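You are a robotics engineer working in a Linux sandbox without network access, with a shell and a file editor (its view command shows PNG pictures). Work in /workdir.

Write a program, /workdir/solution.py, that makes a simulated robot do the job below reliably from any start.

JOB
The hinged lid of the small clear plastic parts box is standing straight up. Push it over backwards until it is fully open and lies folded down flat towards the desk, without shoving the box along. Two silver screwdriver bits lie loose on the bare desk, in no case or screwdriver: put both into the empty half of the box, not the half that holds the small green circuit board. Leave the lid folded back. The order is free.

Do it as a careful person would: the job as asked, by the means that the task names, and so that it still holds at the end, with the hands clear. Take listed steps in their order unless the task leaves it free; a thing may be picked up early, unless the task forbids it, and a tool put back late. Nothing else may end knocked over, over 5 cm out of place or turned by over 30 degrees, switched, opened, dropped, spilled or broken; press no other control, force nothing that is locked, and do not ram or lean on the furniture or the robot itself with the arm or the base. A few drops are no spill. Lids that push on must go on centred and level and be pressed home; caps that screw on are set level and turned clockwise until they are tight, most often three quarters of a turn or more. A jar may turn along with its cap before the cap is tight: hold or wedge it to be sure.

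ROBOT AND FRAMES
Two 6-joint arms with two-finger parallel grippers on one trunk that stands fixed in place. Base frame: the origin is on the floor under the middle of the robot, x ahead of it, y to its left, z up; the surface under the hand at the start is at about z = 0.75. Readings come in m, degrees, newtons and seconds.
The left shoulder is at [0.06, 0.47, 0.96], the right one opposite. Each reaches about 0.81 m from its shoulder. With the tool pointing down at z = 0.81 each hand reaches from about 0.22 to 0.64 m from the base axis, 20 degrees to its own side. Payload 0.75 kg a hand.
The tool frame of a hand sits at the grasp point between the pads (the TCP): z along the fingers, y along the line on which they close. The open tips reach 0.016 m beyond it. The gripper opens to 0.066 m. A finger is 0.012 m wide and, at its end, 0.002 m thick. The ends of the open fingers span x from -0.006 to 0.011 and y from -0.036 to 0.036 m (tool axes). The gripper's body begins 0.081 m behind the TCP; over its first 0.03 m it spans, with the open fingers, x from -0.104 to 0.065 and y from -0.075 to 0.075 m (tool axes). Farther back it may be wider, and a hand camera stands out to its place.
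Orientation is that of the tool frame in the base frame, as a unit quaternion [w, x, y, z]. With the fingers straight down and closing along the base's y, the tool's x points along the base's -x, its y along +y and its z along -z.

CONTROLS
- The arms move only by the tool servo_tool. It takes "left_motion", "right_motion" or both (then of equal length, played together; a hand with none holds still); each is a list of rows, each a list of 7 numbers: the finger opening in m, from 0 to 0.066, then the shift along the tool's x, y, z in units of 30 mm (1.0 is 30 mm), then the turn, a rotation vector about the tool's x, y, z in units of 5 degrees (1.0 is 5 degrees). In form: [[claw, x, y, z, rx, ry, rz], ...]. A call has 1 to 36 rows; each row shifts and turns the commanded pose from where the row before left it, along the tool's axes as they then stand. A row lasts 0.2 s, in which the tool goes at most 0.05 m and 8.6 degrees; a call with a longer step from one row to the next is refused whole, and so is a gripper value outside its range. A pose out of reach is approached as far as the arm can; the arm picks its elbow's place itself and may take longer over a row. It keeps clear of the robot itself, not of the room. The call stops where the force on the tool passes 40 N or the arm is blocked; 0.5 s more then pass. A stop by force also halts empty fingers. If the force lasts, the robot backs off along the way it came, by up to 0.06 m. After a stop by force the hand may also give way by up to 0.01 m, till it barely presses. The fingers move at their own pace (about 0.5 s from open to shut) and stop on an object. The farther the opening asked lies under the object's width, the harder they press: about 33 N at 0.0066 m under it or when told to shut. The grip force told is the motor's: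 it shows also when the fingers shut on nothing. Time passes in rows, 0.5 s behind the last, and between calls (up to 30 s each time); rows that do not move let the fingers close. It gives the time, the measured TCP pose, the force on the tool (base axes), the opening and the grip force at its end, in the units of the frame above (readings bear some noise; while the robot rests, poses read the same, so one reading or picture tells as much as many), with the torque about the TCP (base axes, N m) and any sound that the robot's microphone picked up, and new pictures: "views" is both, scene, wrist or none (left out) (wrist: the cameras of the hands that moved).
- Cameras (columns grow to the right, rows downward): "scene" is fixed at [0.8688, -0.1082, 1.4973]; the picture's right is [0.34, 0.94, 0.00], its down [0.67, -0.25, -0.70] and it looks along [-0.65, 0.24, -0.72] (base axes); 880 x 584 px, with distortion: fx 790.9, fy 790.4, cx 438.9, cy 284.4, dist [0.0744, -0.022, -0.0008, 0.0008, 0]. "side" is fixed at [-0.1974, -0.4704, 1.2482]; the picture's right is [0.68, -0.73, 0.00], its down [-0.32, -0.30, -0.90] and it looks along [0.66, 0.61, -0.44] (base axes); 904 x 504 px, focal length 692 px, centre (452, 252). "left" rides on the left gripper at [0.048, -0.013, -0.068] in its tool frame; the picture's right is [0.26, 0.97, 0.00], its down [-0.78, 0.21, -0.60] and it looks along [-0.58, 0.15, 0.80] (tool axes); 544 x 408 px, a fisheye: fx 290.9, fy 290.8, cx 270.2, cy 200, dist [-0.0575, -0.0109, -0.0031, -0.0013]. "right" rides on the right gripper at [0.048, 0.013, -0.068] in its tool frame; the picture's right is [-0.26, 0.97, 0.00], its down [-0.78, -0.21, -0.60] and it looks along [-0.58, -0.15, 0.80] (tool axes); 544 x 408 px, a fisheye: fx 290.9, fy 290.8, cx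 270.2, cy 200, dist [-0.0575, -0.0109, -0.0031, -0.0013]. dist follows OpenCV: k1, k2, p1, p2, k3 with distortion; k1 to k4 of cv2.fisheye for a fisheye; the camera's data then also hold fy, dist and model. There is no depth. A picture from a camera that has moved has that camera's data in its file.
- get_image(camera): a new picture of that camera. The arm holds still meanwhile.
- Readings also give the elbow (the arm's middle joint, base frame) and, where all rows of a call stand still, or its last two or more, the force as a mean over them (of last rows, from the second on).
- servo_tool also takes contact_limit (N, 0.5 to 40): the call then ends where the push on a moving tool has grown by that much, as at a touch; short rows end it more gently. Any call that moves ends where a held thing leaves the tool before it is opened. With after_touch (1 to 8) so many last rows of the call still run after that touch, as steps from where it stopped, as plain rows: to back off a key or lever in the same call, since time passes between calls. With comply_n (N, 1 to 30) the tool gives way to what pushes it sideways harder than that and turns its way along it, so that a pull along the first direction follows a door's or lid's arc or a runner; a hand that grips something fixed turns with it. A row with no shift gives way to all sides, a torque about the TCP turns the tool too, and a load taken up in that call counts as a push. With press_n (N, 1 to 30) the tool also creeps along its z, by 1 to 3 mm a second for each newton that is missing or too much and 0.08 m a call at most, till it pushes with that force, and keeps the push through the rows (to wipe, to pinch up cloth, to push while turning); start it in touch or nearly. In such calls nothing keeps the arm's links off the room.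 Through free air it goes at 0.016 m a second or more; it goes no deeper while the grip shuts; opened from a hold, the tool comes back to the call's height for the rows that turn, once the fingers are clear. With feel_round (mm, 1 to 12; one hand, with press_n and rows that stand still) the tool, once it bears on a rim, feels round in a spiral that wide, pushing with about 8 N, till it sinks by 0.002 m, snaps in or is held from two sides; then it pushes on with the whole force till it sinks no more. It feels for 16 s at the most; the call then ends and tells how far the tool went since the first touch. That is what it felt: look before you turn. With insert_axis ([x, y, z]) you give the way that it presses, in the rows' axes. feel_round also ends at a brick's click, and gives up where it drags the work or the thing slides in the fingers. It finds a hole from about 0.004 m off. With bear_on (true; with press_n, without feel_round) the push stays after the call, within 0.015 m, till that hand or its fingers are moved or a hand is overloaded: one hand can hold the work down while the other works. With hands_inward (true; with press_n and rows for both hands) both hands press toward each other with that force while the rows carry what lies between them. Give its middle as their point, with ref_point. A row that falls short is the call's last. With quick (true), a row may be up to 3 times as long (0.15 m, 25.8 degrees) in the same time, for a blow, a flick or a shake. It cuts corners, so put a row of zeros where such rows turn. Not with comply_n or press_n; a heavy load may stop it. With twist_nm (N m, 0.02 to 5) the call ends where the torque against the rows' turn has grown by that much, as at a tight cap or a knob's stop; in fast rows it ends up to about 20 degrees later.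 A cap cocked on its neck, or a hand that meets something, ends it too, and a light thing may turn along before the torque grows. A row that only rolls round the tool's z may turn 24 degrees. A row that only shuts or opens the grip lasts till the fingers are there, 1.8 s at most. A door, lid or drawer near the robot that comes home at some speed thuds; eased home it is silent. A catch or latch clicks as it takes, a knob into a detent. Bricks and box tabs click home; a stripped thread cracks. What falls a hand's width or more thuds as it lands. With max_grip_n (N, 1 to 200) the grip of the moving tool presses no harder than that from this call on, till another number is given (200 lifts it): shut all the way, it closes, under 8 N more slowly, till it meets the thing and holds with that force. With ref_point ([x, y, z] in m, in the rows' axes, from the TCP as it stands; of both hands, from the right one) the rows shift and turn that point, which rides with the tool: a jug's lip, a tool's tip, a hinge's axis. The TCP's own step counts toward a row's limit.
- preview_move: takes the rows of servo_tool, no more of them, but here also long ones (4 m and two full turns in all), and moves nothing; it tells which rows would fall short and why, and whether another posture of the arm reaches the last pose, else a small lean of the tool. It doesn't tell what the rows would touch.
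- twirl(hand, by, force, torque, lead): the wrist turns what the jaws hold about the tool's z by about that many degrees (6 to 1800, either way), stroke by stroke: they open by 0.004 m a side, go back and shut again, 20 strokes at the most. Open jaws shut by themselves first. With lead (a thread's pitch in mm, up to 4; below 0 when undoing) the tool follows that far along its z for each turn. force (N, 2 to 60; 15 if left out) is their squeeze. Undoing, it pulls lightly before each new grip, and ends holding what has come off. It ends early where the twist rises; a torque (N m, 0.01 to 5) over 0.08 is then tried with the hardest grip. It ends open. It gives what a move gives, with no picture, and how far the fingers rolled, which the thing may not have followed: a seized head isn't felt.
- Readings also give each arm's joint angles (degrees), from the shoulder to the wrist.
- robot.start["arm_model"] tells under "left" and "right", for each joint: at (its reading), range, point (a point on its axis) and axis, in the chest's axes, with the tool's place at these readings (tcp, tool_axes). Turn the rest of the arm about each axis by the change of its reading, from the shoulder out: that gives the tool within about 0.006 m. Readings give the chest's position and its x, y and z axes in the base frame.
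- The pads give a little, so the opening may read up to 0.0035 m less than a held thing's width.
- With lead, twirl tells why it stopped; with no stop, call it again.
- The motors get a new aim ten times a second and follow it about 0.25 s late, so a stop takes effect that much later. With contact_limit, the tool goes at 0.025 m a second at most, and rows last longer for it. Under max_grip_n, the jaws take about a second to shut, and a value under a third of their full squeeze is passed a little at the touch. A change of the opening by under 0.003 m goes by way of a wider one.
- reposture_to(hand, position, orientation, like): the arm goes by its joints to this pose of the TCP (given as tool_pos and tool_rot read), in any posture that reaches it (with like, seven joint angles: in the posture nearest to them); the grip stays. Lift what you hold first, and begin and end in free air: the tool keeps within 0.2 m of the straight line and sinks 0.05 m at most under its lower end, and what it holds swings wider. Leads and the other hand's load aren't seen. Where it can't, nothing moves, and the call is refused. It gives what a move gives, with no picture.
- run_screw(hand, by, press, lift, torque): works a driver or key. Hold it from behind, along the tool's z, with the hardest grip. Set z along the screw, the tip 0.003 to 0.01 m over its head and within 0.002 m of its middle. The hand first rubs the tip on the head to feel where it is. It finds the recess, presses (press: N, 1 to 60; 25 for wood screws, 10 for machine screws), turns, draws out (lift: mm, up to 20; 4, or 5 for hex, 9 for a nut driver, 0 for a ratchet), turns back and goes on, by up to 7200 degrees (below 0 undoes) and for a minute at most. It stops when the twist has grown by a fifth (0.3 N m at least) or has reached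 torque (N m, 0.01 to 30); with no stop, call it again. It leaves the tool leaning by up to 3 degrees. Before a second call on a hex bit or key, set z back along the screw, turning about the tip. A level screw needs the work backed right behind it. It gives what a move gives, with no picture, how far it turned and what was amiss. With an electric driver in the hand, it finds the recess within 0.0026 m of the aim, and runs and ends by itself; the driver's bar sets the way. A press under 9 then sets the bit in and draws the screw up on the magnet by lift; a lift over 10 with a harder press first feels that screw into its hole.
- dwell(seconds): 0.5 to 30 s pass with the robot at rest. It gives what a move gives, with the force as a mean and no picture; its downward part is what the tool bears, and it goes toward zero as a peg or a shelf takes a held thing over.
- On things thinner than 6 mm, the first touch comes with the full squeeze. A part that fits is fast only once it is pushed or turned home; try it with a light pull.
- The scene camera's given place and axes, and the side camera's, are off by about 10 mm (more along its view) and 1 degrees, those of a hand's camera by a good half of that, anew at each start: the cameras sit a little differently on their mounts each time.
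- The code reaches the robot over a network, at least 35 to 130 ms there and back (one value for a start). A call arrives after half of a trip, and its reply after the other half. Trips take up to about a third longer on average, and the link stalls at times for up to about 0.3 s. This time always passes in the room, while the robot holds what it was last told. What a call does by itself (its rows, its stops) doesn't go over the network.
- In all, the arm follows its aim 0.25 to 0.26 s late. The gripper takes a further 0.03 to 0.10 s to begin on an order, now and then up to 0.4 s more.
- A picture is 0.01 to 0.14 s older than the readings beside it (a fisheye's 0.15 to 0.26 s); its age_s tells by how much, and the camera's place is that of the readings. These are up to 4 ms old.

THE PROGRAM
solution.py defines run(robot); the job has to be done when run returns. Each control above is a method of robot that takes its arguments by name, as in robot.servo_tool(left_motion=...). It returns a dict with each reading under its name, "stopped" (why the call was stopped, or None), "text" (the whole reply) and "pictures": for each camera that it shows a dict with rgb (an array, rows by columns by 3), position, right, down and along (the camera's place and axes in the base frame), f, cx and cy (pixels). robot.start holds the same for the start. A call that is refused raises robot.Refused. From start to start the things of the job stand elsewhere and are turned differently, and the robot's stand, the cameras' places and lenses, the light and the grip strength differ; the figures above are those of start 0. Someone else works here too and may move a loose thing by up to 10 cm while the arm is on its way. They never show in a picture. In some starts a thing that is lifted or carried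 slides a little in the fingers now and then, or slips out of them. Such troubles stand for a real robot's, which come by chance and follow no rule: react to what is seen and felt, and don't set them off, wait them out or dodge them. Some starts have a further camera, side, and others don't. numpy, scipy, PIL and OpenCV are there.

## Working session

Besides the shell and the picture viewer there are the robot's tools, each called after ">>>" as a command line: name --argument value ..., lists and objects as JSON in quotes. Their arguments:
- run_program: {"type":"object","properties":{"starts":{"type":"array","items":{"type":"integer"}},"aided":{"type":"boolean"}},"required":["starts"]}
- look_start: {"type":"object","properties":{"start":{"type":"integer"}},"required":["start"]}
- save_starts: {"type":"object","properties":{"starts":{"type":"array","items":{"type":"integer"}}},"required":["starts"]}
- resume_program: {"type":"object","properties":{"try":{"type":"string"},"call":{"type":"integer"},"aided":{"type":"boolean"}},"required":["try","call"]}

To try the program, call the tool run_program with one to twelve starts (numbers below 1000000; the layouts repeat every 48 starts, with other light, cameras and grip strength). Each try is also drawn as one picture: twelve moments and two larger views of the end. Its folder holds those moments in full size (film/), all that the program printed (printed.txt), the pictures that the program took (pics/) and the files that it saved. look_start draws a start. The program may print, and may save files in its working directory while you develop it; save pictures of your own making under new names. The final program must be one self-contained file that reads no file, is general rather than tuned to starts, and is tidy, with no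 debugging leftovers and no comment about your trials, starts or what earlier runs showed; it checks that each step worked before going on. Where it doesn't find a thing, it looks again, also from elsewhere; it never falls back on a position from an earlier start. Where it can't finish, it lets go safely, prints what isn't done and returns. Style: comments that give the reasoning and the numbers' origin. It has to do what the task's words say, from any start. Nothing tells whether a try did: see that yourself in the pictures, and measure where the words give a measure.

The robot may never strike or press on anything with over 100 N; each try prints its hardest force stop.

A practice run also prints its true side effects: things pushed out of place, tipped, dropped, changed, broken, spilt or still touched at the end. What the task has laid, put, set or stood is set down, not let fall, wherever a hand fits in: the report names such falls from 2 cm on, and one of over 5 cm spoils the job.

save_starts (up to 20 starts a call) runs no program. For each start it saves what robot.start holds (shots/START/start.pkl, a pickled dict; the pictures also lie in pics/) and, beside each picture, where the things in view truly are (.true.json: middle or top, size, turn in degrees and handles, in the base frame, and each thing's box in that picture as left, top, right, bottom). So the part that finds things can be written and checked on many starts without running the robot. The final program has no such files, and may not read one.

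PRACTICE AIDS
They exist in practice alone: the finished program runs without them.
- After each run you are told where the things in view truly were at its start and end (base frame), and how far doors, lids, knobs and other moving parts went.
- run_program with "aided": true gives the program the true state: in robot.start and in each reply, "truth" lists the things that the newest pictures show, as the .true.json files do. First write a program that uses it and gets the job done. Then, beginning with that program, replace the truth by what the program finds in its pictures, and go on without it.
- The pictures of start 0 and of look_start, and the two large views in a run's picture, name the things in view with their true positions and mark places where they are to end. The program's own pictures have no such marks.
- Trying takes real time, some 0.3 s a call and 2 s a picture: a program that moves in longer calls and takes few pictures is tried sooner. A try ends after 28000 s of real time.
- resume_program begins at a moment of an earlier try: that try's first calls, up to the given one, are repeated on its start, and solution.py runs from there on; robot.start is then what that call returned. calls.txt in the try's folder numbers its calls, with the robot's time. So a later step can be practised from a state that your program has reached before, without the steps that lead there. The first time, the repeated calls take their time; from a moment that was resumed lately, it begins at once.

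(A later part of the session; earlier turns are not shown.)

```bash
cd /workdir; wc -l src/*.py; ls runs | tail -20; cat src/p1_motion.py
```

```text
   68 src/dev.py
   57 src/exp.py
  266 src/p1_motion.py
  116 src/p2_view.py
  188 src/p3_find.py
  150 src/p4_plan.py
  360 src/p5_job.py
 1205 total
007_start18
007_start25
007_start26
007_start29
007_start7
008_start13
008_start7
009_start1
009_start2
009_start25
009_start29
009_start37
009_start7
010_start37
011_start37
012_start37
013_start37
014_start29
014_start37
014_start7
import cv2
import numpy as np
from scipy.optimize import least_squares
from scipy.spatial.transform import Rotation

DESK = 0.75                                  # height of the desk top, from the task
UP = np.array([0.0, 0.0, 1.0])
FINGERS_DOWN = np.diag([-1.0, 1.0, -1.0])    # tool axes with the fingers straight down
TIP = np.array([0.003, 0.0, 0.016])          # middle of the fingers' ends, tool frame
WRIST = np.array([0.0, 0.0, -0.2])           # wrist centre, tool frame (arm model)
REACH = 0.575                                # of 0.606; with a straighter elbow its friction reads as 40 N at the hand
OPEN = 0.066
PINCH = 0.0025                               # 7 N on a 4 mm bit (5 N a mm); a full squeeze shoots it out of the tips
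TRAVEL = 0.885                               # tip height that clears the upright lid (0.85) and the clutter


class Trouble(Exception):
    """A step did not work out; the caller backs off, looks again and retries."""


def unit(angle):
    """Level unit vector at a heading in degrees."""
    return np.array([np.cos(np.radians(angle)), np.sin(np.radians(angle)), 0.0])


def heading(vector):
    return np.degrees(np.arctan2(vector[1], vector[0]))


def wrap(angle):
    return (angle + 180.0) % 360.0 - 180.0


def at_height(point, z):
    return np.array([point[0], point[1], z])


def apart(a, b):
    """Distance of two points, seen from above."""
    return float(np.hypot(a[0] - b[0], a[1] - b[1]))


def attitude(yaw, lean=(0.0, 0.0)):
    """Tool axes: the hand camera faces heading `yaw`, the fingers lean by the level vector `lean` (degrees)."""
    tilt = Rotation.from_rotvec([lean[1], -lean[0], 0.0], degrees=True)
    return (tilt * Rotation.from_euler("z", yaw, degrees=True)).as_matrix() @ FINGERS_DOWN


def yaw_and_lean(axes):
    """The inverse of attitude()."""
    level = axes[:2, 2]
    size = np.linalg.norm(level)
    lean = level / max(size, 1e-9) * np.degrees(np.arctan2(size, -axes[2, 2]))
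    upright = attitude(0.0, lean) @ FINGERS_DOWN
    return heading(-(upright.T @ axes)[:, 0]), lean


class Arm:
    """One arm: its readings, its kinematics, and moves that make up for the joints' friction."""

    JOINTS = [0, 1, 3, 4, 5, 6]              # the third of the seven readings is a fixed dummy

    def __init__(self, robot, side):
        self.robot, self.side = robot, side
        model = robot.start["arm_model"][side]
        chest = np.array(robot.start["chest position"])
        self.zero = np.array(model["at"])[self.JOINTS]
        self.limits = np.array(model["range"])[self.JOINTS]
        self.pivots = np.array(model["point"])[self.JOINTS] + chest
        spins = np.array(model["axis"])[self.JOINTS]
        self.spins = spins / np.linalg.norm(spins, axis=1, keepdims=True)
        self.zero_tcp = np.array(model["tcp"]) + chest
        self.zero_axes = Rotation.from_matrix(np.array(model["tool_axes"]).T).as_matrix()
        self.shoulder = self.pivots[1]
        self.slack = np.zeros(6)             # command minus reading, per joint, in degrees
        self.opening = OPEN
        self.mount = None                    # the hand camera's offset from its given place, once measured
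        self.tilt = np.zeros(3)              # the hand's true attitude against the read one, seen along the arm
        self.joints = self.zero
        self.read(robot.start)

    def read(self, reply):
        w, x, y, z = reply[self.side + "_tool_rot"]
        self.axes = Rotation.from_quat([x, y, z, w]).as_matrix()
        self.tcp = np.array(reply[self.side + "_tool_pos"])
        self.tip = self.tcp + self.axes @ TIP
        self.joints = self.inverse(self.tip, self.axes, np.array(reply[self.side + "_joint angles"])[self.JOINTS])
        self.width = reply[self.side + "_gripper_width"]
        self.squeeze = reply[self.side + "_grasp_force"]
        self.force = np.array(reply[self.side + "_force"])

    def forward(self, joints):
        """TCP, tool axes and Jacobian at these joint angles."""
        turn, shift, lines = np.eye(3), np.zeros(3), []
        for pivot, spin, angle in zip(self.pivots, self.spins, np.radians(joints - self.zero)):
            lines.append((turn @ pivot + shift, turn @ spin))
            step = cv2.Rodrigues(spin * angle)[0]
            turn, shift = turn @ step, turn @ (pivot - step @ pivot) + shift
        tcp = turn @ self.zero_tcp + shift
        points, spins = np.array(lines).transpose(1, 0, 2)
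        return tcp, turn @ self.zero_axes, np.hstack([np.cross(spins, tcp - points), spins]).T

    def inverse(self, tip, axes, joints):
        """Joint angles for a pose, by Newton steps from a posture close by."""
        for _ in range(12):
            tcp, now, jacobian = self.forward(joints)
            miss = np.r_[tip - axes @ TIP - tcp, cv2.Rodrigues(axes @ now.T)[0].ravel()]
            if np.abs(miss).max() < 2e-5:
                break
            joints = joints + np.clip(np.degrees(np.linalg.lstsq(jacobian, miss, rcond=1e-3)[0]), -15, 15)
        return joints

    def bearing(self, point):
        return heading(point - self.shoulder)

    def stretch(self, tip, axes):
        return np.linalg.norm(tip + axes @ (WRIST - TIP) - self.shoulder)

    def lean_to_reach(self, tip, lean=(0.0, 0.0)):
        """Adds as much outward lean as it takes to bring the wrist within reach."""
        outward, lean = unit(self.bearing(tip))[:2], np.array(lean, float)
        while self.stretch(tip, attitude(0.0, lean)) > REACH and np.linalg.norm(lean) < 70:
            lean += 0.25 * outward
        return lean

    def joints_allow(self, tip, lean):
        """Whether the joints before the roll stay 4 degrees inside their ranges at this pose."""
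        joints = self.inverse(tip, attitude(self.bearing(tip), lean), np.r_[self.joints[:5], 0.0])[:5]
        return bool(np.all((joints > self.limits[:5, 0] + 4) & (joints < self.limits[:5, 1] - 4)))

    def dead_band(self, joints):
        """How far each joint trails its command while it turns down / up (degrees, measured in free air).

        The shoulder's friction grows with its load, so with the hand's distance: over 2 cm at the fingers.
        """
        distance = apart(self.forward(joints)[0], self.shoulder)
        return (np.array([-0.2, -3.4 * distance, -0.1, 0.0, -0.45, -0.2]),
                np.array([0.15, 0.35, 0.65, 0.0, 0.0, 0.25]))

    def line(self, tips, yaw, lean, step):
        """Poses along straight lines through the points; the roll goes the way round that its joint allows."""
        yaw0, lean0 = yaw_and_lean(self.axes)
        corners = np.vstack([self.tip, tips])
        lengths = np.r_[0.0, np.cumsum(np.linalg.norm(np.diff(corners, axis=0), axis=1) + 1e-9)]
        bearing0, bearing1 = self.bearing(corners[0]), self.bearing(corners[-1])
        roll0, roll1 = wrap(yaw0 - bearing0), wrap(yaw - bearing1)
        turn = max(abs(roll1 - roll0 + bearing1 - bearing0), np.linalg.norm(lean - lean0))
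        count = int(max(1, np.ceil(lengths[-1] / step), np.ceil(turn / 6.0)))
        poses = []
        for share in np.arange(1, count + 1) / count:
            point = np.array([np.interp(share * lengths[-1], lengths, axis) for axis in corners.T])
            poses.append((point, attitude(self.bearing(point) + roll0 + share * (roll1 - roll0),
                                          self.lean_to_reach(point, lean0 + share * (lean - lean0)))))
        return poses

    def follow(self, poses):
        """Takes the tip through the poses. A joint that turns round gets its dead band added at once."""
        joints, slack = self.joints, self.slack
        commands, sense, anchor = [joints + slack], np.zeros(6), joints
        for tip, axes in poses:
            target = self.inverse(tip, axes, joints)
            # A joint counts as under way once it is to go 0.15 degrees: about a millimetre at the fingers.
            moved = np.abs(target - anchor) > 0.15
            sense = np.where(moved, np.sign(target - anchor), sense)
            anchor = np.where(moved, target, anchor)
            low, high = self.dead_band(target)
            slack = np.where(sense > 0, high, np.where(sense < 0, low, slack))
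            if len(commands) == 1:
                commands.append(joints + slack)
            joints = target
            commands.append(joints + slack)
        before = self.joints
        self.play(self.rows(commands))
        # A joint that did turn is at the edge of its band; one that stuck has taken up part of it.
        low, high = self.dead_band(self.joints)
        turned = (np.abs(self.joints - before) > 0.3) & (sense != 0)
        self.slack = np.where(turned, slack, np.clip(commands[-1] - self.joints, low, high))

    def lower(self, z):
        """Goes on from a descent in steps of 2 mm: to the height z, or till the fingers bear on something.

        Friction alone makes the hand trail and shows as force, so a touch is when both grow (2 N a millimetre).
        """
        top, sliding, sunk = self.tip[2], max(self.force[2], 4.0), 0.0
        while self.tip[2] > z + 0.0005:
            depth = np.clip(self.tip[2] - z, 0.001, 0.002)
            command = self.joints + self.slack
            deeper = self.inverse(self.tip - depth * UP, self.axes, self.joints) + self.slack
            self.play(self.rows([command, deeper]))
            self.slack, sunk = deeper - self.joints, sunk + depth
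            behind = sunk - (top - self.tip[2])
            if behind > 0.007 or behind > 0.0015 and self.force[2] > sliding + 3.0:
                break

    def relax(self):
        """Puts each command in the middle of its dead band: the hand stays where it is, and presses on nothing."""
        middle = np.mean(self.dead_band(self.joints), axis=0)
        self.play(self.rows([self.joints + self.slack, self.joints + middle]))
        self.slack = middle

    def rows(self, commands):
        """servo_tool rows (units of 30 mm and 5 degrees) through these joint commands."""
        rows = []
        for start, end in zip(commands, commands[1:]):
            (tcp0, axes0, _), (tcp1, axes1, _) = self.forward(start), self.forward(end)
            turn = Rotation.from_matrix(axes0.T @ axes1).as_rotvec()
            parts = int(max(np.linalg.norm(tcp1 - tcp0) / 0.048, np.degrees(np.linalg.norm(turn)) / 8.4)) + 1
            for part in range(parts):
                axes = axes0 @ Rotation.from_rotvec(turn * part / parts).as_matrix()
                row = np.r_[self.opening, axes.T @ (tcp1 - tcp0) / 0.03 / parts, np.degrees(turn) / 5.0 / parts]
                rows.append(row.tolist())
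        return rows

    def play(self, rows):
        rows = rows + [[self.opening, 0, 0, 0, 0, 0, 0]]     # the arm is 0.25 s late: let it settle
        for first in range(0, len(rows), 36):
            reply = self.robot.servo_tool(**{self.side + "_motion": rows[first:first + 36]})
            self.read(reply)
            if reply["stopped"]:
                self.slack = np.zeros(6)     # after a stop the command is put where the tool is
                raise Trouble(f"the {self.side} arm stopped: {reply['stopped']}")

    def move(self, tip, yaw=None, lean=None, step=0.025, via=()):
        """Takes the tip along straight lines, `step` metres a row."""
        yaw_now, lean_now = yaw_and_lean(self.axes)
        self.follow(self.line([*via, tip], yaw_now if yaw is None else yaw,
                              lean_now if lean is None else np.array(lean, float), step))

    def rise(self, z=TRAVEL):
        if self.tip[2] < z - 0.012:
            self.move(at_height(self.tip, z), via=[self.tip + 0.01 * UP], step=0.012)

    def travel(self, tip, yaw, lean=(0.0, 0.0), opening=OPEN):
        """Up out of the clutter first; the fingers change their opening only on the way across."""
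        self.rise()
        self.opening = PINCH if self.holds() else opening
        self.move(tip, yaw, lean)

    def hover(self, point, yaw):
        """Points the fingers at a spot from above; the hand camera then has it in clear view, short of them."""
        outward, tip, lean = unit(self.bearing(point)), at_height(point, TRAVEL), 0.0
        while self.stretch(tip, attitude(0.0, lean * outward[:2])) > REACH and lean < 50:
            lean += 0.5
            tip = at_height(point - (TRAVEL - DESK) * np.tan(np.radians(lean)) * outward, TRAVEL)
        self.travel(tip, yaw, lean * outward[:2])

    def grip(self, opening):
        self.opening = opening
        self.play([[opening, 0, 0, 0, 0, 0, 0]])

    def lowest(self):
        """Height of the lowest corner of the tilted fingertips, which are 10 mm wide."""
        return self.tip[2] - 0.005 * abs(self.axes[2, 0]) - self.opening / 2 * abs(self.axes[2, 1])

    def holds(self):
        """The pinch leaves a gap, so empty fingers press with next to nothing."""
        return self.opening == PINCH and self.squeeze > 2.0

    def park(self):
        """High up on its own side, out of the other arm's way."""
        spot = np.array([0.33, np.sign(self.shoulder[1]) * 0.36, 0.98])
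        if np.linalg.norm(self.tip - spot) > 0.03:
            self.travel(spot, 0.0)

    def picture(self):
        return self.robot.get_image(camera=self.side)["pictures"][self.side]
```

```bash
cd /workdir; cat src/p5_job.py; cat src/dev.py
```

```text
from p4_plan import *
# ---8<---

PUSH_RADIUS = 0.058                          # far out on the lid, where least force is needed, yet well short of its edge
LID_TIPPED = 60.0                            # leaning forward so far, the lid leaves room for the hand behind it

# From z = 0.9 a hand camera has a clear view of 0.14 by 0.4 m, from 0.05 m behind the fingers on (left side).
SURVEY_SPOTS = np.array([(0.25, 0.28), (0.36, 0.28), (0.47, 0.28), (0.57, 0.26),
                         (0.56, 0.1), (0.47, 0.08), (0.36, 0.08), (0.25, 0.08)])
SURVEY_CHANGES = [((0.0, 0.0), 0.0), ((0.04, -0.04), -40.0), ((0.02, 0.02), 40.0)]      # shift and heading, in turn


class Job:
    """Looks, does the next thing that is still to be done, and looks again."""

    def __init__(self, robot):
        self.robot = robot
        self.arms = [Arm(robot, "left"), Arm(robot, "right")]
        self.box = self.desk = None
        self.lid = LID_UP                    # as last measured
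        self.leads = []                      # loose bits seen from afar, the clearest first
        self.misses = []                     # the poses of grasps that brought nothing up
        self.inside = []                     # where bits were last seen in the empty half
        self.delivered = 0
        self.surveys = self.vain_surveys = 0

    # ---- looking

    def use(self, arm):
        for other in self.arms:
            if other is not arm:
                other.park()

    def box_arm(self):
        return min(self.arms, key=lambda arm: apart(arm.shoulder, self.box.hinge))

    def look(self, arm):
        turn = Rotation.from_rotvec(Rotation.from_euler("z", arm.bearing(arm.tip), degrees=True).apply(arm.tilt))
        return View(arm.picture(), arm.axes @ arm.mount).turned(arm.tip, turn)

    def survey(self):
        """Both hands go over the desk: finds the box, the loose bits and the bare wood."""
        (shift, yaw), views = SURVEY_CHANGES[self.surveys % len(SURVEY_CHANGES)], []
        self.surveys += 1
        for arm in self.arms:
            self.use(arm)
            side, shots = np.sign(arm.shoulder[1]), []
            for x, y in SURVEY_SPOTS + shift:
                arm.travel(np.array([x, side * y, 0.9]), side * yaw)
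                shots.append((arm.picture(), arm.axes))
            if arm.mount is None:
                arm.mount = finger_shift([picture for picture, _ in shots], arm.tcp, arm.axes)
            if arm.mount is None:
                raise Trouble(f"the {arm.side} camera doesn't show its fingertips")
            views += [View(picture, axes @ arm.mount) for picture, axes in shots]
        boxes = [(np.linalg.norm(box.board - view.place), box) for view in views if (box := find_box(view))]
        self.box = min(boxes, key=lambda pair: pair[0])[1] if boxes else self.box_from_afar()
        self.desk = Desk(views, self.box)
        self.note([bit for view in views for bit in loose_bits(view, self.box)
                   if np.linalg.norm(bit.place - view.place) < 0.31])

    def box_from_afar(self):
        box = find_box(View(self.robot.get_image(camera="scene")["pictures"]["scene"]))
        if box is None:
            self.desk = None                 # calls for a new survey
            raise Trouble("the box is not in sight")
        return box

    def facing_lid(self, arm):
        """The heading across the hinge, backwards if the wrist can roll that far."""
        backwards = self.box.yaw + 90
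        return backwards if abs(wrap(backwards - arm.bearing(self.box.hinge))) < 150 else backwards + 180

    def over_box(self, arm):
        """Brings the hand over the box and finds the box from there."""
        self.use(arm)
        for _ in range(4):
            before = self.box
            arm.hover(before.point(0.0, -0.032, DESK), self.facing_lid(arm))
            view = self.look(arm)
            box = find_box(view)
            self.box = box or self.box_from_afar()
            if box and box.matches(before):
                return view
        self.desk = None
        raise Trouble("the box doesn't show from above")

    def inspect(self, arm):
        """Measures the box's place and the lid's angle.

        The hand is tilted by up to 6 degrees against its readings, which shifts the board by 14 mm from up
        here, and by more from higher up. The tilt is the turn that makes the two heights agree.
        """
        low, low_tip = self.over_box(arm), arm.tip
        arm.move(low_tip - 0.065 * arm.axes[:, 2])
        high = self.look(arm)
        again = find_box(high)
        if again is None or not again.matches(self.box):
            raise Trouble("the box doesn't show in the same place twice")
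        sights = [(low, low_tip, self.box.board), (high, arm.tip, again.board)]

        def board_places(tilt):
            turn = Rotation.from_rotvec([*tilt, 0.0])
            return [view.turned(tip, turn).at_level(tip + turn.apply(board - tip), BOARD_Z)
                    for view, tip, board in sights]

        tilt = least_squares(lambda tilt: np.subtract(*board_places(tilt))[:2], [0.0, 0.0], bounds=(-0.15, 0.15)).x
        arm.tilt = arm.tilt + Rotation.from_euler("z", -arm.bearing(arm.tip), degrees=True).apply([*tilt, 0.0])
        views = [view.turned(tip, Rotation.from_rotvec([*tilt, 0.0])) for view, tip, _ in sights]
        self.box = find_box(views[0]) or Box(board_places(tilt)[0], self.box.yaw)
        self.lid = lid_angle(views, self.box)

    def look_inside(self, arm):
        """Counts the bits in the empty half, from close by."""
        arm.rise(DESK + 0.06)
        arm.grip(OPEN)
        view = self.look(arm)
        self.inside = bits_inside(view, find_box(view) or self.box)

    def note(self, bits):
        """Adds sightings to the leads. The hands' tilt errors put the same bit up to 3 cm apart in two pictures."""
        for bit in sorted(bits, key=lambda bit: -bit.quality):
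            if all(apart(bit.place, lead.place) > 0.03 for lead in self.leads):
                self.leads.append(bit)
        self.leads.sort(key=lambda lead: -lead.quality)

    def failed_yaws(self, bit):
        return [miss.yaw for miss in self.misses if apart(miss.tip, bit.place) < 0.02]

    def bits_near(self, arm, point, radius):
        """The loose bits round a point, the clearest first, but for those that keep escaping the fingers."""
        return [bit for bit in loose_bits(self.look(arm), self.box)
                if apart(bit.place, point) < radius and len(self.failed_yaws(bit)) < 5]

    # ---- the lid

    def stroke(self, arm, path):
        """Comes down at the path's start with shut fingers and follows it slowly."""
        yaw = self.facing_lid(arm)
        options = [Pose(path[-1], yaw, lean, (pitch / 6) ** 2 + (roll / 8) ** 2)
                   for lean, pitch, roll in leans(yaw, range(-27, 28, 3), range(-27, 28, 3))]
        pose = best_pose(arm, options, 0.0, self.desk, lambda points: np.ones(len(points)))
        if pose is None:
            raise Trouble("the lid is out of reach")
        arm.travel(at_height(path[0], TRAVEL), pose.yaw, pose.lean, opening=0.0)
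        arm.move(path[0], pose.yaw, pose.lean, step=0.012)
        arm.move(path[-1], pose.yaw, pose.lean, step=0.006, via=path[1:-1])

    def arc(self, start, end):
        """The fingertips' way round the hinge, led in from 35 mm off. They touch the lid 7 mm from their middle."""
        box, sense = self.box, np.sign(end - start)
        points = [box.hinge + PUSH_RADIUS * box.along_lid(angle) - sense * 0.007 * np.sin(np.radians(angle)) * box.v
                  for angle in np.linspace(start, end, 16)]
        return [points[0] - sense * 0.03 * box.v] + points

    def fold_lid(self, arm):
        """Round the hinge till just short of its stop, then down by feel."""
        *path, _, end = self.arc(min(self.lid, 150.0), LID_FLAT)
        self.stroke(arm, path + [end + 0.008 * UP])
        arm.lower(end[2] + arm.tip[2] - arm.lowest())

    def tip_lid(self, arm):
        path = self.arc(self.lid, LID_TIPPED)
        self.stroke(arm, path + [path[-1] + 0.015 * self.box.v + 0.01 * UP])

    def raise_lid(self, arm):
        """Stands a lid up that leans forward.

        Its edge meets the fingers' side and has to rise, at first by 0.6 of its way back. The fingers rise
        more steeply, so that their friction lifts it; else the two would jam and the box be shoved.
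        """
        edge = self.box.hinge + LID_LENGTH * self.box.along_lid(self.lid)
        self.stroke(arm, [edge - 0.037 * self.box.v - 0.045 * UP, self.box.point(0.0, -0.003, HINGE_Z + 0.071)])

    def in_lids_way(self, arm, bit):
        """Whether the folded lid would lie over the bit, or so close beside it that it is hard to pick up."""
        if self.box.outside(bit.place, v_range=(0.0, LID_LENGTH)) > 0.05:
            return False
        pose = plan_grasp(arm, bit, self.desk, self.box, LID_FLAT)
        return pose is None or pose.cost > 10 or self.box.outside(bit.place, v_range=(0.0, LID_LENGTH)) < 0.02

    def open_lid(self):
        """One step towards the folded lid; the next one begins by measuring what came of it."""
        arm = self.box_arm()
        self.inspect(arm)
        if self.lid >= FOLDED:
            return
        behind = self.box.point(0.0, 0.045, DESK)
        along = min((self.box.yaw, self.box.yaw + 180), key=lambda yaw: abs(wrap(yaw - arm.bearing(behind))))
        arm.hover(behind - 0.025 * unit(along), along)
        bit = next((bit for bit in self.bits_near(arm, behind, 0.12) if self.in_lids_way(arm, bit)), None)
        if bit is None:
            self.inspect(arm)
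            (self.raise_lid if self.lid < 80 else self.fold_lid)(arm)
            return
        # A cost over 22 means that the hand is squeezed between the lid and something else.
        now, tipped = (plan_grasp(arm, bit, self.desk, self.box, angle) for angle in (self.lid, LID_TIPPED))
        if self.lid > 80 and tipped and (now is None or now.cost > max(22, tipped.cost + 5)):
            self.inspect(arm)
            self.tip_lid(arm)
        else:
            self.pick(arm, bit)

    # ---- the bits

    def pick(self, arm, bit):
        """Comes down over the bit, looking again on the way, and pinches its shank."""
        pose = plan_grasp(arm, bit, self.desk, self.box, self.lid, self.failed_yaws(bit))
        if pose is None:
            raise Trouble("the hand doesn't fit over the bit")
        self.leads = [bit] + [lead for lead in self.leads if apart(lead.place, bit.place) > 0.035]
        self.misses.append(pose)
        arm.travel(at_height(bit.place, TRAVEL), pose.yaw, pose.lean, opening=0.03)
        # The hand's tilt error shifts what its camera sees by less and less as the fingertips come down to it.
        arm.move(at_height(bit.place, DESK + 0.075), pose.yaw, pose.lean, step=0.015)
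        bit, thick_end = next(iter(self.bits_near(arm, bit.place, 0.025)), bit), 0.0
        for height in (0.045, 0.022):
            arm.move(at_height(bit.place, DESK + height), pose.yaw, pose.lean, step=0.015)
            bit, thicker = trace_bit(self.look(arm), bit)
            if bit is None:
                raise Trouble("the bit is no longer where it was")
            thick_end += thicker
        self.straddle(arm, bit, pose, 0.0045 * np.clip(thick_end / 0.6, -1.0, 1.0))
        # Tilted fingers touch the desk with one tip only. Nearly shut, both come down to it, and they must
        # stay there while they pinch: above the hexagon's corners they would slide off it.
        arm.grip(0.008)
        arm.lower(arm.tip[2] - 0.002)
        arm.grip(PINCH)
        if arm.holds():
            arm.rise(CARRY)
        if not arm.holds():
            arm.grip(0.012)
            raise Trouble("the fingers missed the bit")
        self.misses.pop()
        self.leads.pop(0)

    def straddle(self, arm, bit, pose, to_shank):
        """Stands the open fingers on the desk either side of the shank, whose middle is `to_shank` along the bit."""
        arm.opening = 0.02 + 0.012 * abs(np.sin(np.radians(pose.yaw - bit.axis)))
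        aim = bit.place + to_shank * unit(bit.axis)
        for last in (False, False, True):
            arm.move(at_height(aim, DESK + 0.007), pose.yaw, pose.lean, step=0.003, via=[at_height(aim, DESK + 0.016)])
            arm.lower(DESK - 0.008)
            # Height readings are off by up to 4 mm, which shifts the slanting view as much. Now the desk is known.
            seen, _ = trace_bit(self.look(arm), bit._replace(place=at_height(bit.place, arm.lowest() + 0.002)))
            if seen is None or last:
                return
            # Tilted along the bit, the fingertips bite nearer their low corner.
            bite = arm.tip - 0.005 * arm.axes[2, 0] * arm.axes[:, 0]
            bit, miss = seen, at_height(seen.place + to_shank * unit(seen.axis) - bite, 0.0)
            if abs(miss @ unit(bit.axis)) < 0.003 and abs(miss @ unit(bit.axis + 90)) < 0.005:
                return
            aim = aim + miss
            arm.move(at_height(arm.tip, DESK + 0.016), pose.yaw, pose.lean, step=0.006)

    def fetch(self, lead):
        """Checks a lead from right above, with the arm that has the shortest reach to it and to the box."""
        able = [arm for arm in self.arms if apart(arm.shoulder, lead.place) < FARTHEST + 0.02]
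        if not able:
            return
        arm = min(able, key=lambda arm: max(apart(arm.shoulder, lead.place), apart(arm.shoulder, self.box.empty_half)))
        self.use(arm)
        # Tall things stand at the desk's ends; the camera sees 0.15 m to either side.
        spot = np.clip(lead.place, [0.0, -0.31, 0.0], [1.0, 0.31, 1.0])
        arm.hover(spot, arm.bearing(spot))
        bits = self.bits_near(arm, lead.place, 0.13)
        self.note(bits)
        bit = next((bit for bit in bits if apart(bit.place, lead.place) < 0.04), None)
        if bit:
            self.pick(arm, bit)

    def carry(self, arm, pose):
        way, low = self.desk.way(arm, arm.tip, pose.tip, self.box, self.lid)
        height = CARRY if low else TRAVEL
        arm.rise(height)
        way = [at_height(point, height) for point in way]
        arm.move(way[-1], pose.yaw, pose.lean, step=0.016, via=way[:-1])
        if not low:
            arm.move(at_height(pose.tip, CARRY), pose.yaw, pose.lean, step=0.016)
        if not arm.holds():
            raise Trouble("the bit slipped out")

    def set_down(self, arm, pose):
        """Down by feel, and open in two stages, so that the bit is neither let fall nor flicked."""
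        arm.move(pose.tip + 0.005 * UP, pose.yaw, pose.lean, step=0.004, via=[pose.tip + 0.028 * UP])
        arm.lower(pose.tip[2] - 0.009)
        arm.relax()
        if not arm.holds():
            raise Trouble("the bit slipped out")
        arm.grip(0.007)
        arm.grip(0.011)
        self.vain_surveys = 0

    def lay_aside(self, arm):
        """On the bare desk, out of the lid's way, where the arm that is nearer the box can take the bit up again."""
        pose = plan_stopover(arm, self.box_arm(), self.desk, self.box, self.lid)
        if pose is None:
            raise Trouble("there is no free spot for the bit")
        self.carry(arm, pose)
        self.set_down(arm, pose)
        self.leads.insert(0, Bit(at_height(pose.tip, BIT_Z), pose.yaw, 1.0))

    def put_in_box(self, arm, pose):
        """Stops over the empty half to find the box once more, as this hand sees it in this posture."""
        self.carry(arm, pose._replace(tip=self.box.point(0.026, -0.038, CARRY) + 0.012 * unit(pose.yaw)))
        box = find_box(self.look(arm))
        if box is None or not box.matches(self.box):
            self.over_box(arm)
            raise Trouble("the box is no longer where it was")
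        self.box = box
        pose = plan_place(arm, self.desk, box, self.inside)
        if pose is None:
            return self.lay_aside(arm)
        self.set_down(arm, pose)
        self.delivered += 1
        self.look_inside(arm)

    def deliver(self, arm):
        pose = plan_place(arm, self.desk, self.box, self.inside) if self.lid >= FOLDED else None
        try:
            if pose:
                self.put_in_box(arm, pose)
            else:
                self.lay_aside(arm)
        except Trouble:
            if not arm.holds():
                self.leads.insert(0, Bit(at_height(arm.tip, BIT_Z), 0.0, 1.0))
            raise

    # ---- the whole job

    def step(self):
        """Does the next thing; False when nothing is left to do. The lid comes first: it is in the hands' way."""
        holder = next((arm for arm in self.arms if arm.holds()), None)
        if self.desk is None:
            self.survey()
        elif holder:
            self.deliver(holder)
        elif self.lid < FOLDED:
            self.open_lid()
        elif min(self.delivered, len(self.inside)) >= 2:
            return False
        elif self.leads:
            self.fetch(self.leads.pop(0))
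        elif self.vain_surveys < (1 if max(self.delivered, len(self.inside)) >= 2 else len(SURVEY_CHANGES)):
            self.vain_surveys += 1
            self.survey()
        else:
            return False
        return True

    def work(self):
        for _ in range(50):                  # the job takes 7 to 14 steps; the rest are for false leads and retries
            try:
                if not self.step():
                    break
            except (Trouble, self.robot.Refused) as trouble:
                print(f"{trouble}; looking again")
        for arm in self.arms:
            arm.park()
"""dev harness: logs calls, pictures (jpeg-free pickles) and truth"""
import sys,pickle,traceback,functools,time
import numpy as np
import p5_job as J
from p5_job import *
LOG=open('dev.txt','w');PICS=[];stack=[];state={'truth':{},'t':0}
def log(*a): print('%6.1f'%state['t'],' '*len(stack),*a,file=LOG,flush=True)
def fmt(x):
    if isinstance(x,Arm): return x.side
    if isinstance(x,Bit): return 'Bit(%s ax%.0f q%.2f)'%(fmt(x.place[:2]),x.axis,x.quality)
    if isinstance(x,Pose): return 'Pose(%s yaw%.0f lean%s c%.1f)'%(fmt(x.tip),wrap(x.yaw),np.round(x.lean),x.cost)
    if isinstance(x,Box): return 'Box(%s %.0f)'%(fmt(x.hinge[:2]),x.yaw)
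    if isinstance(x,np.ndarray): return '['+' '.join('%.4f'%v for v in x.ravel()[:4])+']'
    if isinstance(x,(list,tuple)): return '['+', '.join(fmt(v) for v in x[:8])+']'
    if isinstance(x,(float,np.floating)): return '%.3f'%x
    if isinstance(x,(View,Desk,Job)) or callable(x): return ''
    return str(x)
def trace(owner,name,args=True):
    f=getattr(owner,name)
    @functools.wraps(f)
    def g(*a,**k):
        if args: log('>',name,' '.join(fmt(x) for x in a))
        stack.append(name)
        try: r=f(*a,**k)
        except Exception as e:
            stack.pop()
            if not hasattr(e,'told'): e.told=1;log('!',name,repr(e)[:200])
            raise
        stack.pop()
        if name=='survey': log('<survey',fmt(a[0].box),fmt(a[0].leads),[fmt(x.mount) for x in a[0].arms])
        elif name=='inspect': log('<inspect',fmt(a[0].box),'lid',a[0].lid,'tilt',np.degrees(a[1].tilt[:2]).round(1))
        elif name=='look_inside': log('<inside',fmt(a[0].inside))
        elif r is not None or not args: log('<',name,fmt(r))
        return r
    setattr(owner,name,g)
trace(Arm,'lower')
class Spy:
    def __init__(s,r): s.r=r;s.start=r.start;s.Refused=r.Refused;s.note(r.start);s.last={}
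    def note(s,rep):
        for t in rep.get('truth') or []:
            state['truth'][t['name']+('*' if 'top' in t and 'box' in t['name'] else '')]=t
    def servo_tool(s,**k):
        rep=s.r.servo_tool(**k);state['t']=rep['time_s'];side='left' if 'left_motion' in k else 'right'
        w,x,y,z=rep[side+'_tool_rot'];R=Rotation.from_quat([x,y,z,w]).as_matrix();tip=np.array(rep[side+'_tool_pos'])+R@TIP
        s.last[side]=(np.array(rep[side+'_tool_pos']),R)
        if stack and stack[-1]!='survey' or rep['stopped']: log('.',side[0],fmt(tip),'w%.4f g%.0f'%(rep[side+'_gripper_width'],rep[side+'_grasp_force']),rep[side+'_force'],rep['stopped'] or '',rep.get('sound') or '')
        return rep
    def get_image(s,camera):
        rep=s.r.get_image(camera=camera);s.note(rep)
        T={k:v for k,v in state['truth'].items() if '1.8' in k or 'box' in k or 'board' in k}
        arm={a.side:a for a in state['job'].arms}.get(camera)
        p=dict(rep['pictures'][camera]);p['rgb']=cv2.imencode('.png',p['rgb'])[1]
        PICS.append(dict(pic=p,cam=camera,stack=list(stack),T=T,t=state['t'],pose=s.last.get(camera),mount=arm and arm.mount,lid=state['job'].lid,box=state['job'].box and (state['job'].box.board,state['job'].box.yaw),tilt=arm and arm.tilt,opening=arm and arm.opening))
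        if rep.get('truth') and stack and stack[-1]!='survey':
            g=lambda n,k:T.get(n,{}).get(k)
            log('pic',len(PICS)-1,'lid',g('clear parts box lid','now'),g('clear parts box lid','pivot'),g('clear parts box','yaw'),'f',g('1.8 mm flat bit','centre'),'c',g('1.8 mm cross bit','centre'))
        elif stack and stack[-1]!='survey': log('pic',len(PICS)-1)
        return rep
    def __getattr__(s,n): return getattr(s.r,n)
for n,f in list(vars(Job).items()):
    if callable(f) and n not in ('__init__','use','box_arm','look','facing_lid','failed_yaws','arc','work','note','step','over_box') and not n.startswith('_'): trace(Job,n)
for n in ('plan_grasp','plan_place','plan_stopover','best_pose','trace_bit'):
    if hasattr(J,n): trace(J,n,False)
def run(robot):
    spy=Spy(robot);job=Job(spy);state['job']=job
    try: job.work()
    except Exception: print(traceback.format_exc()[-200:]);log(traceback.format_exc())
    pickle.dump(PICS,open('pics.pkl','wb'))
```

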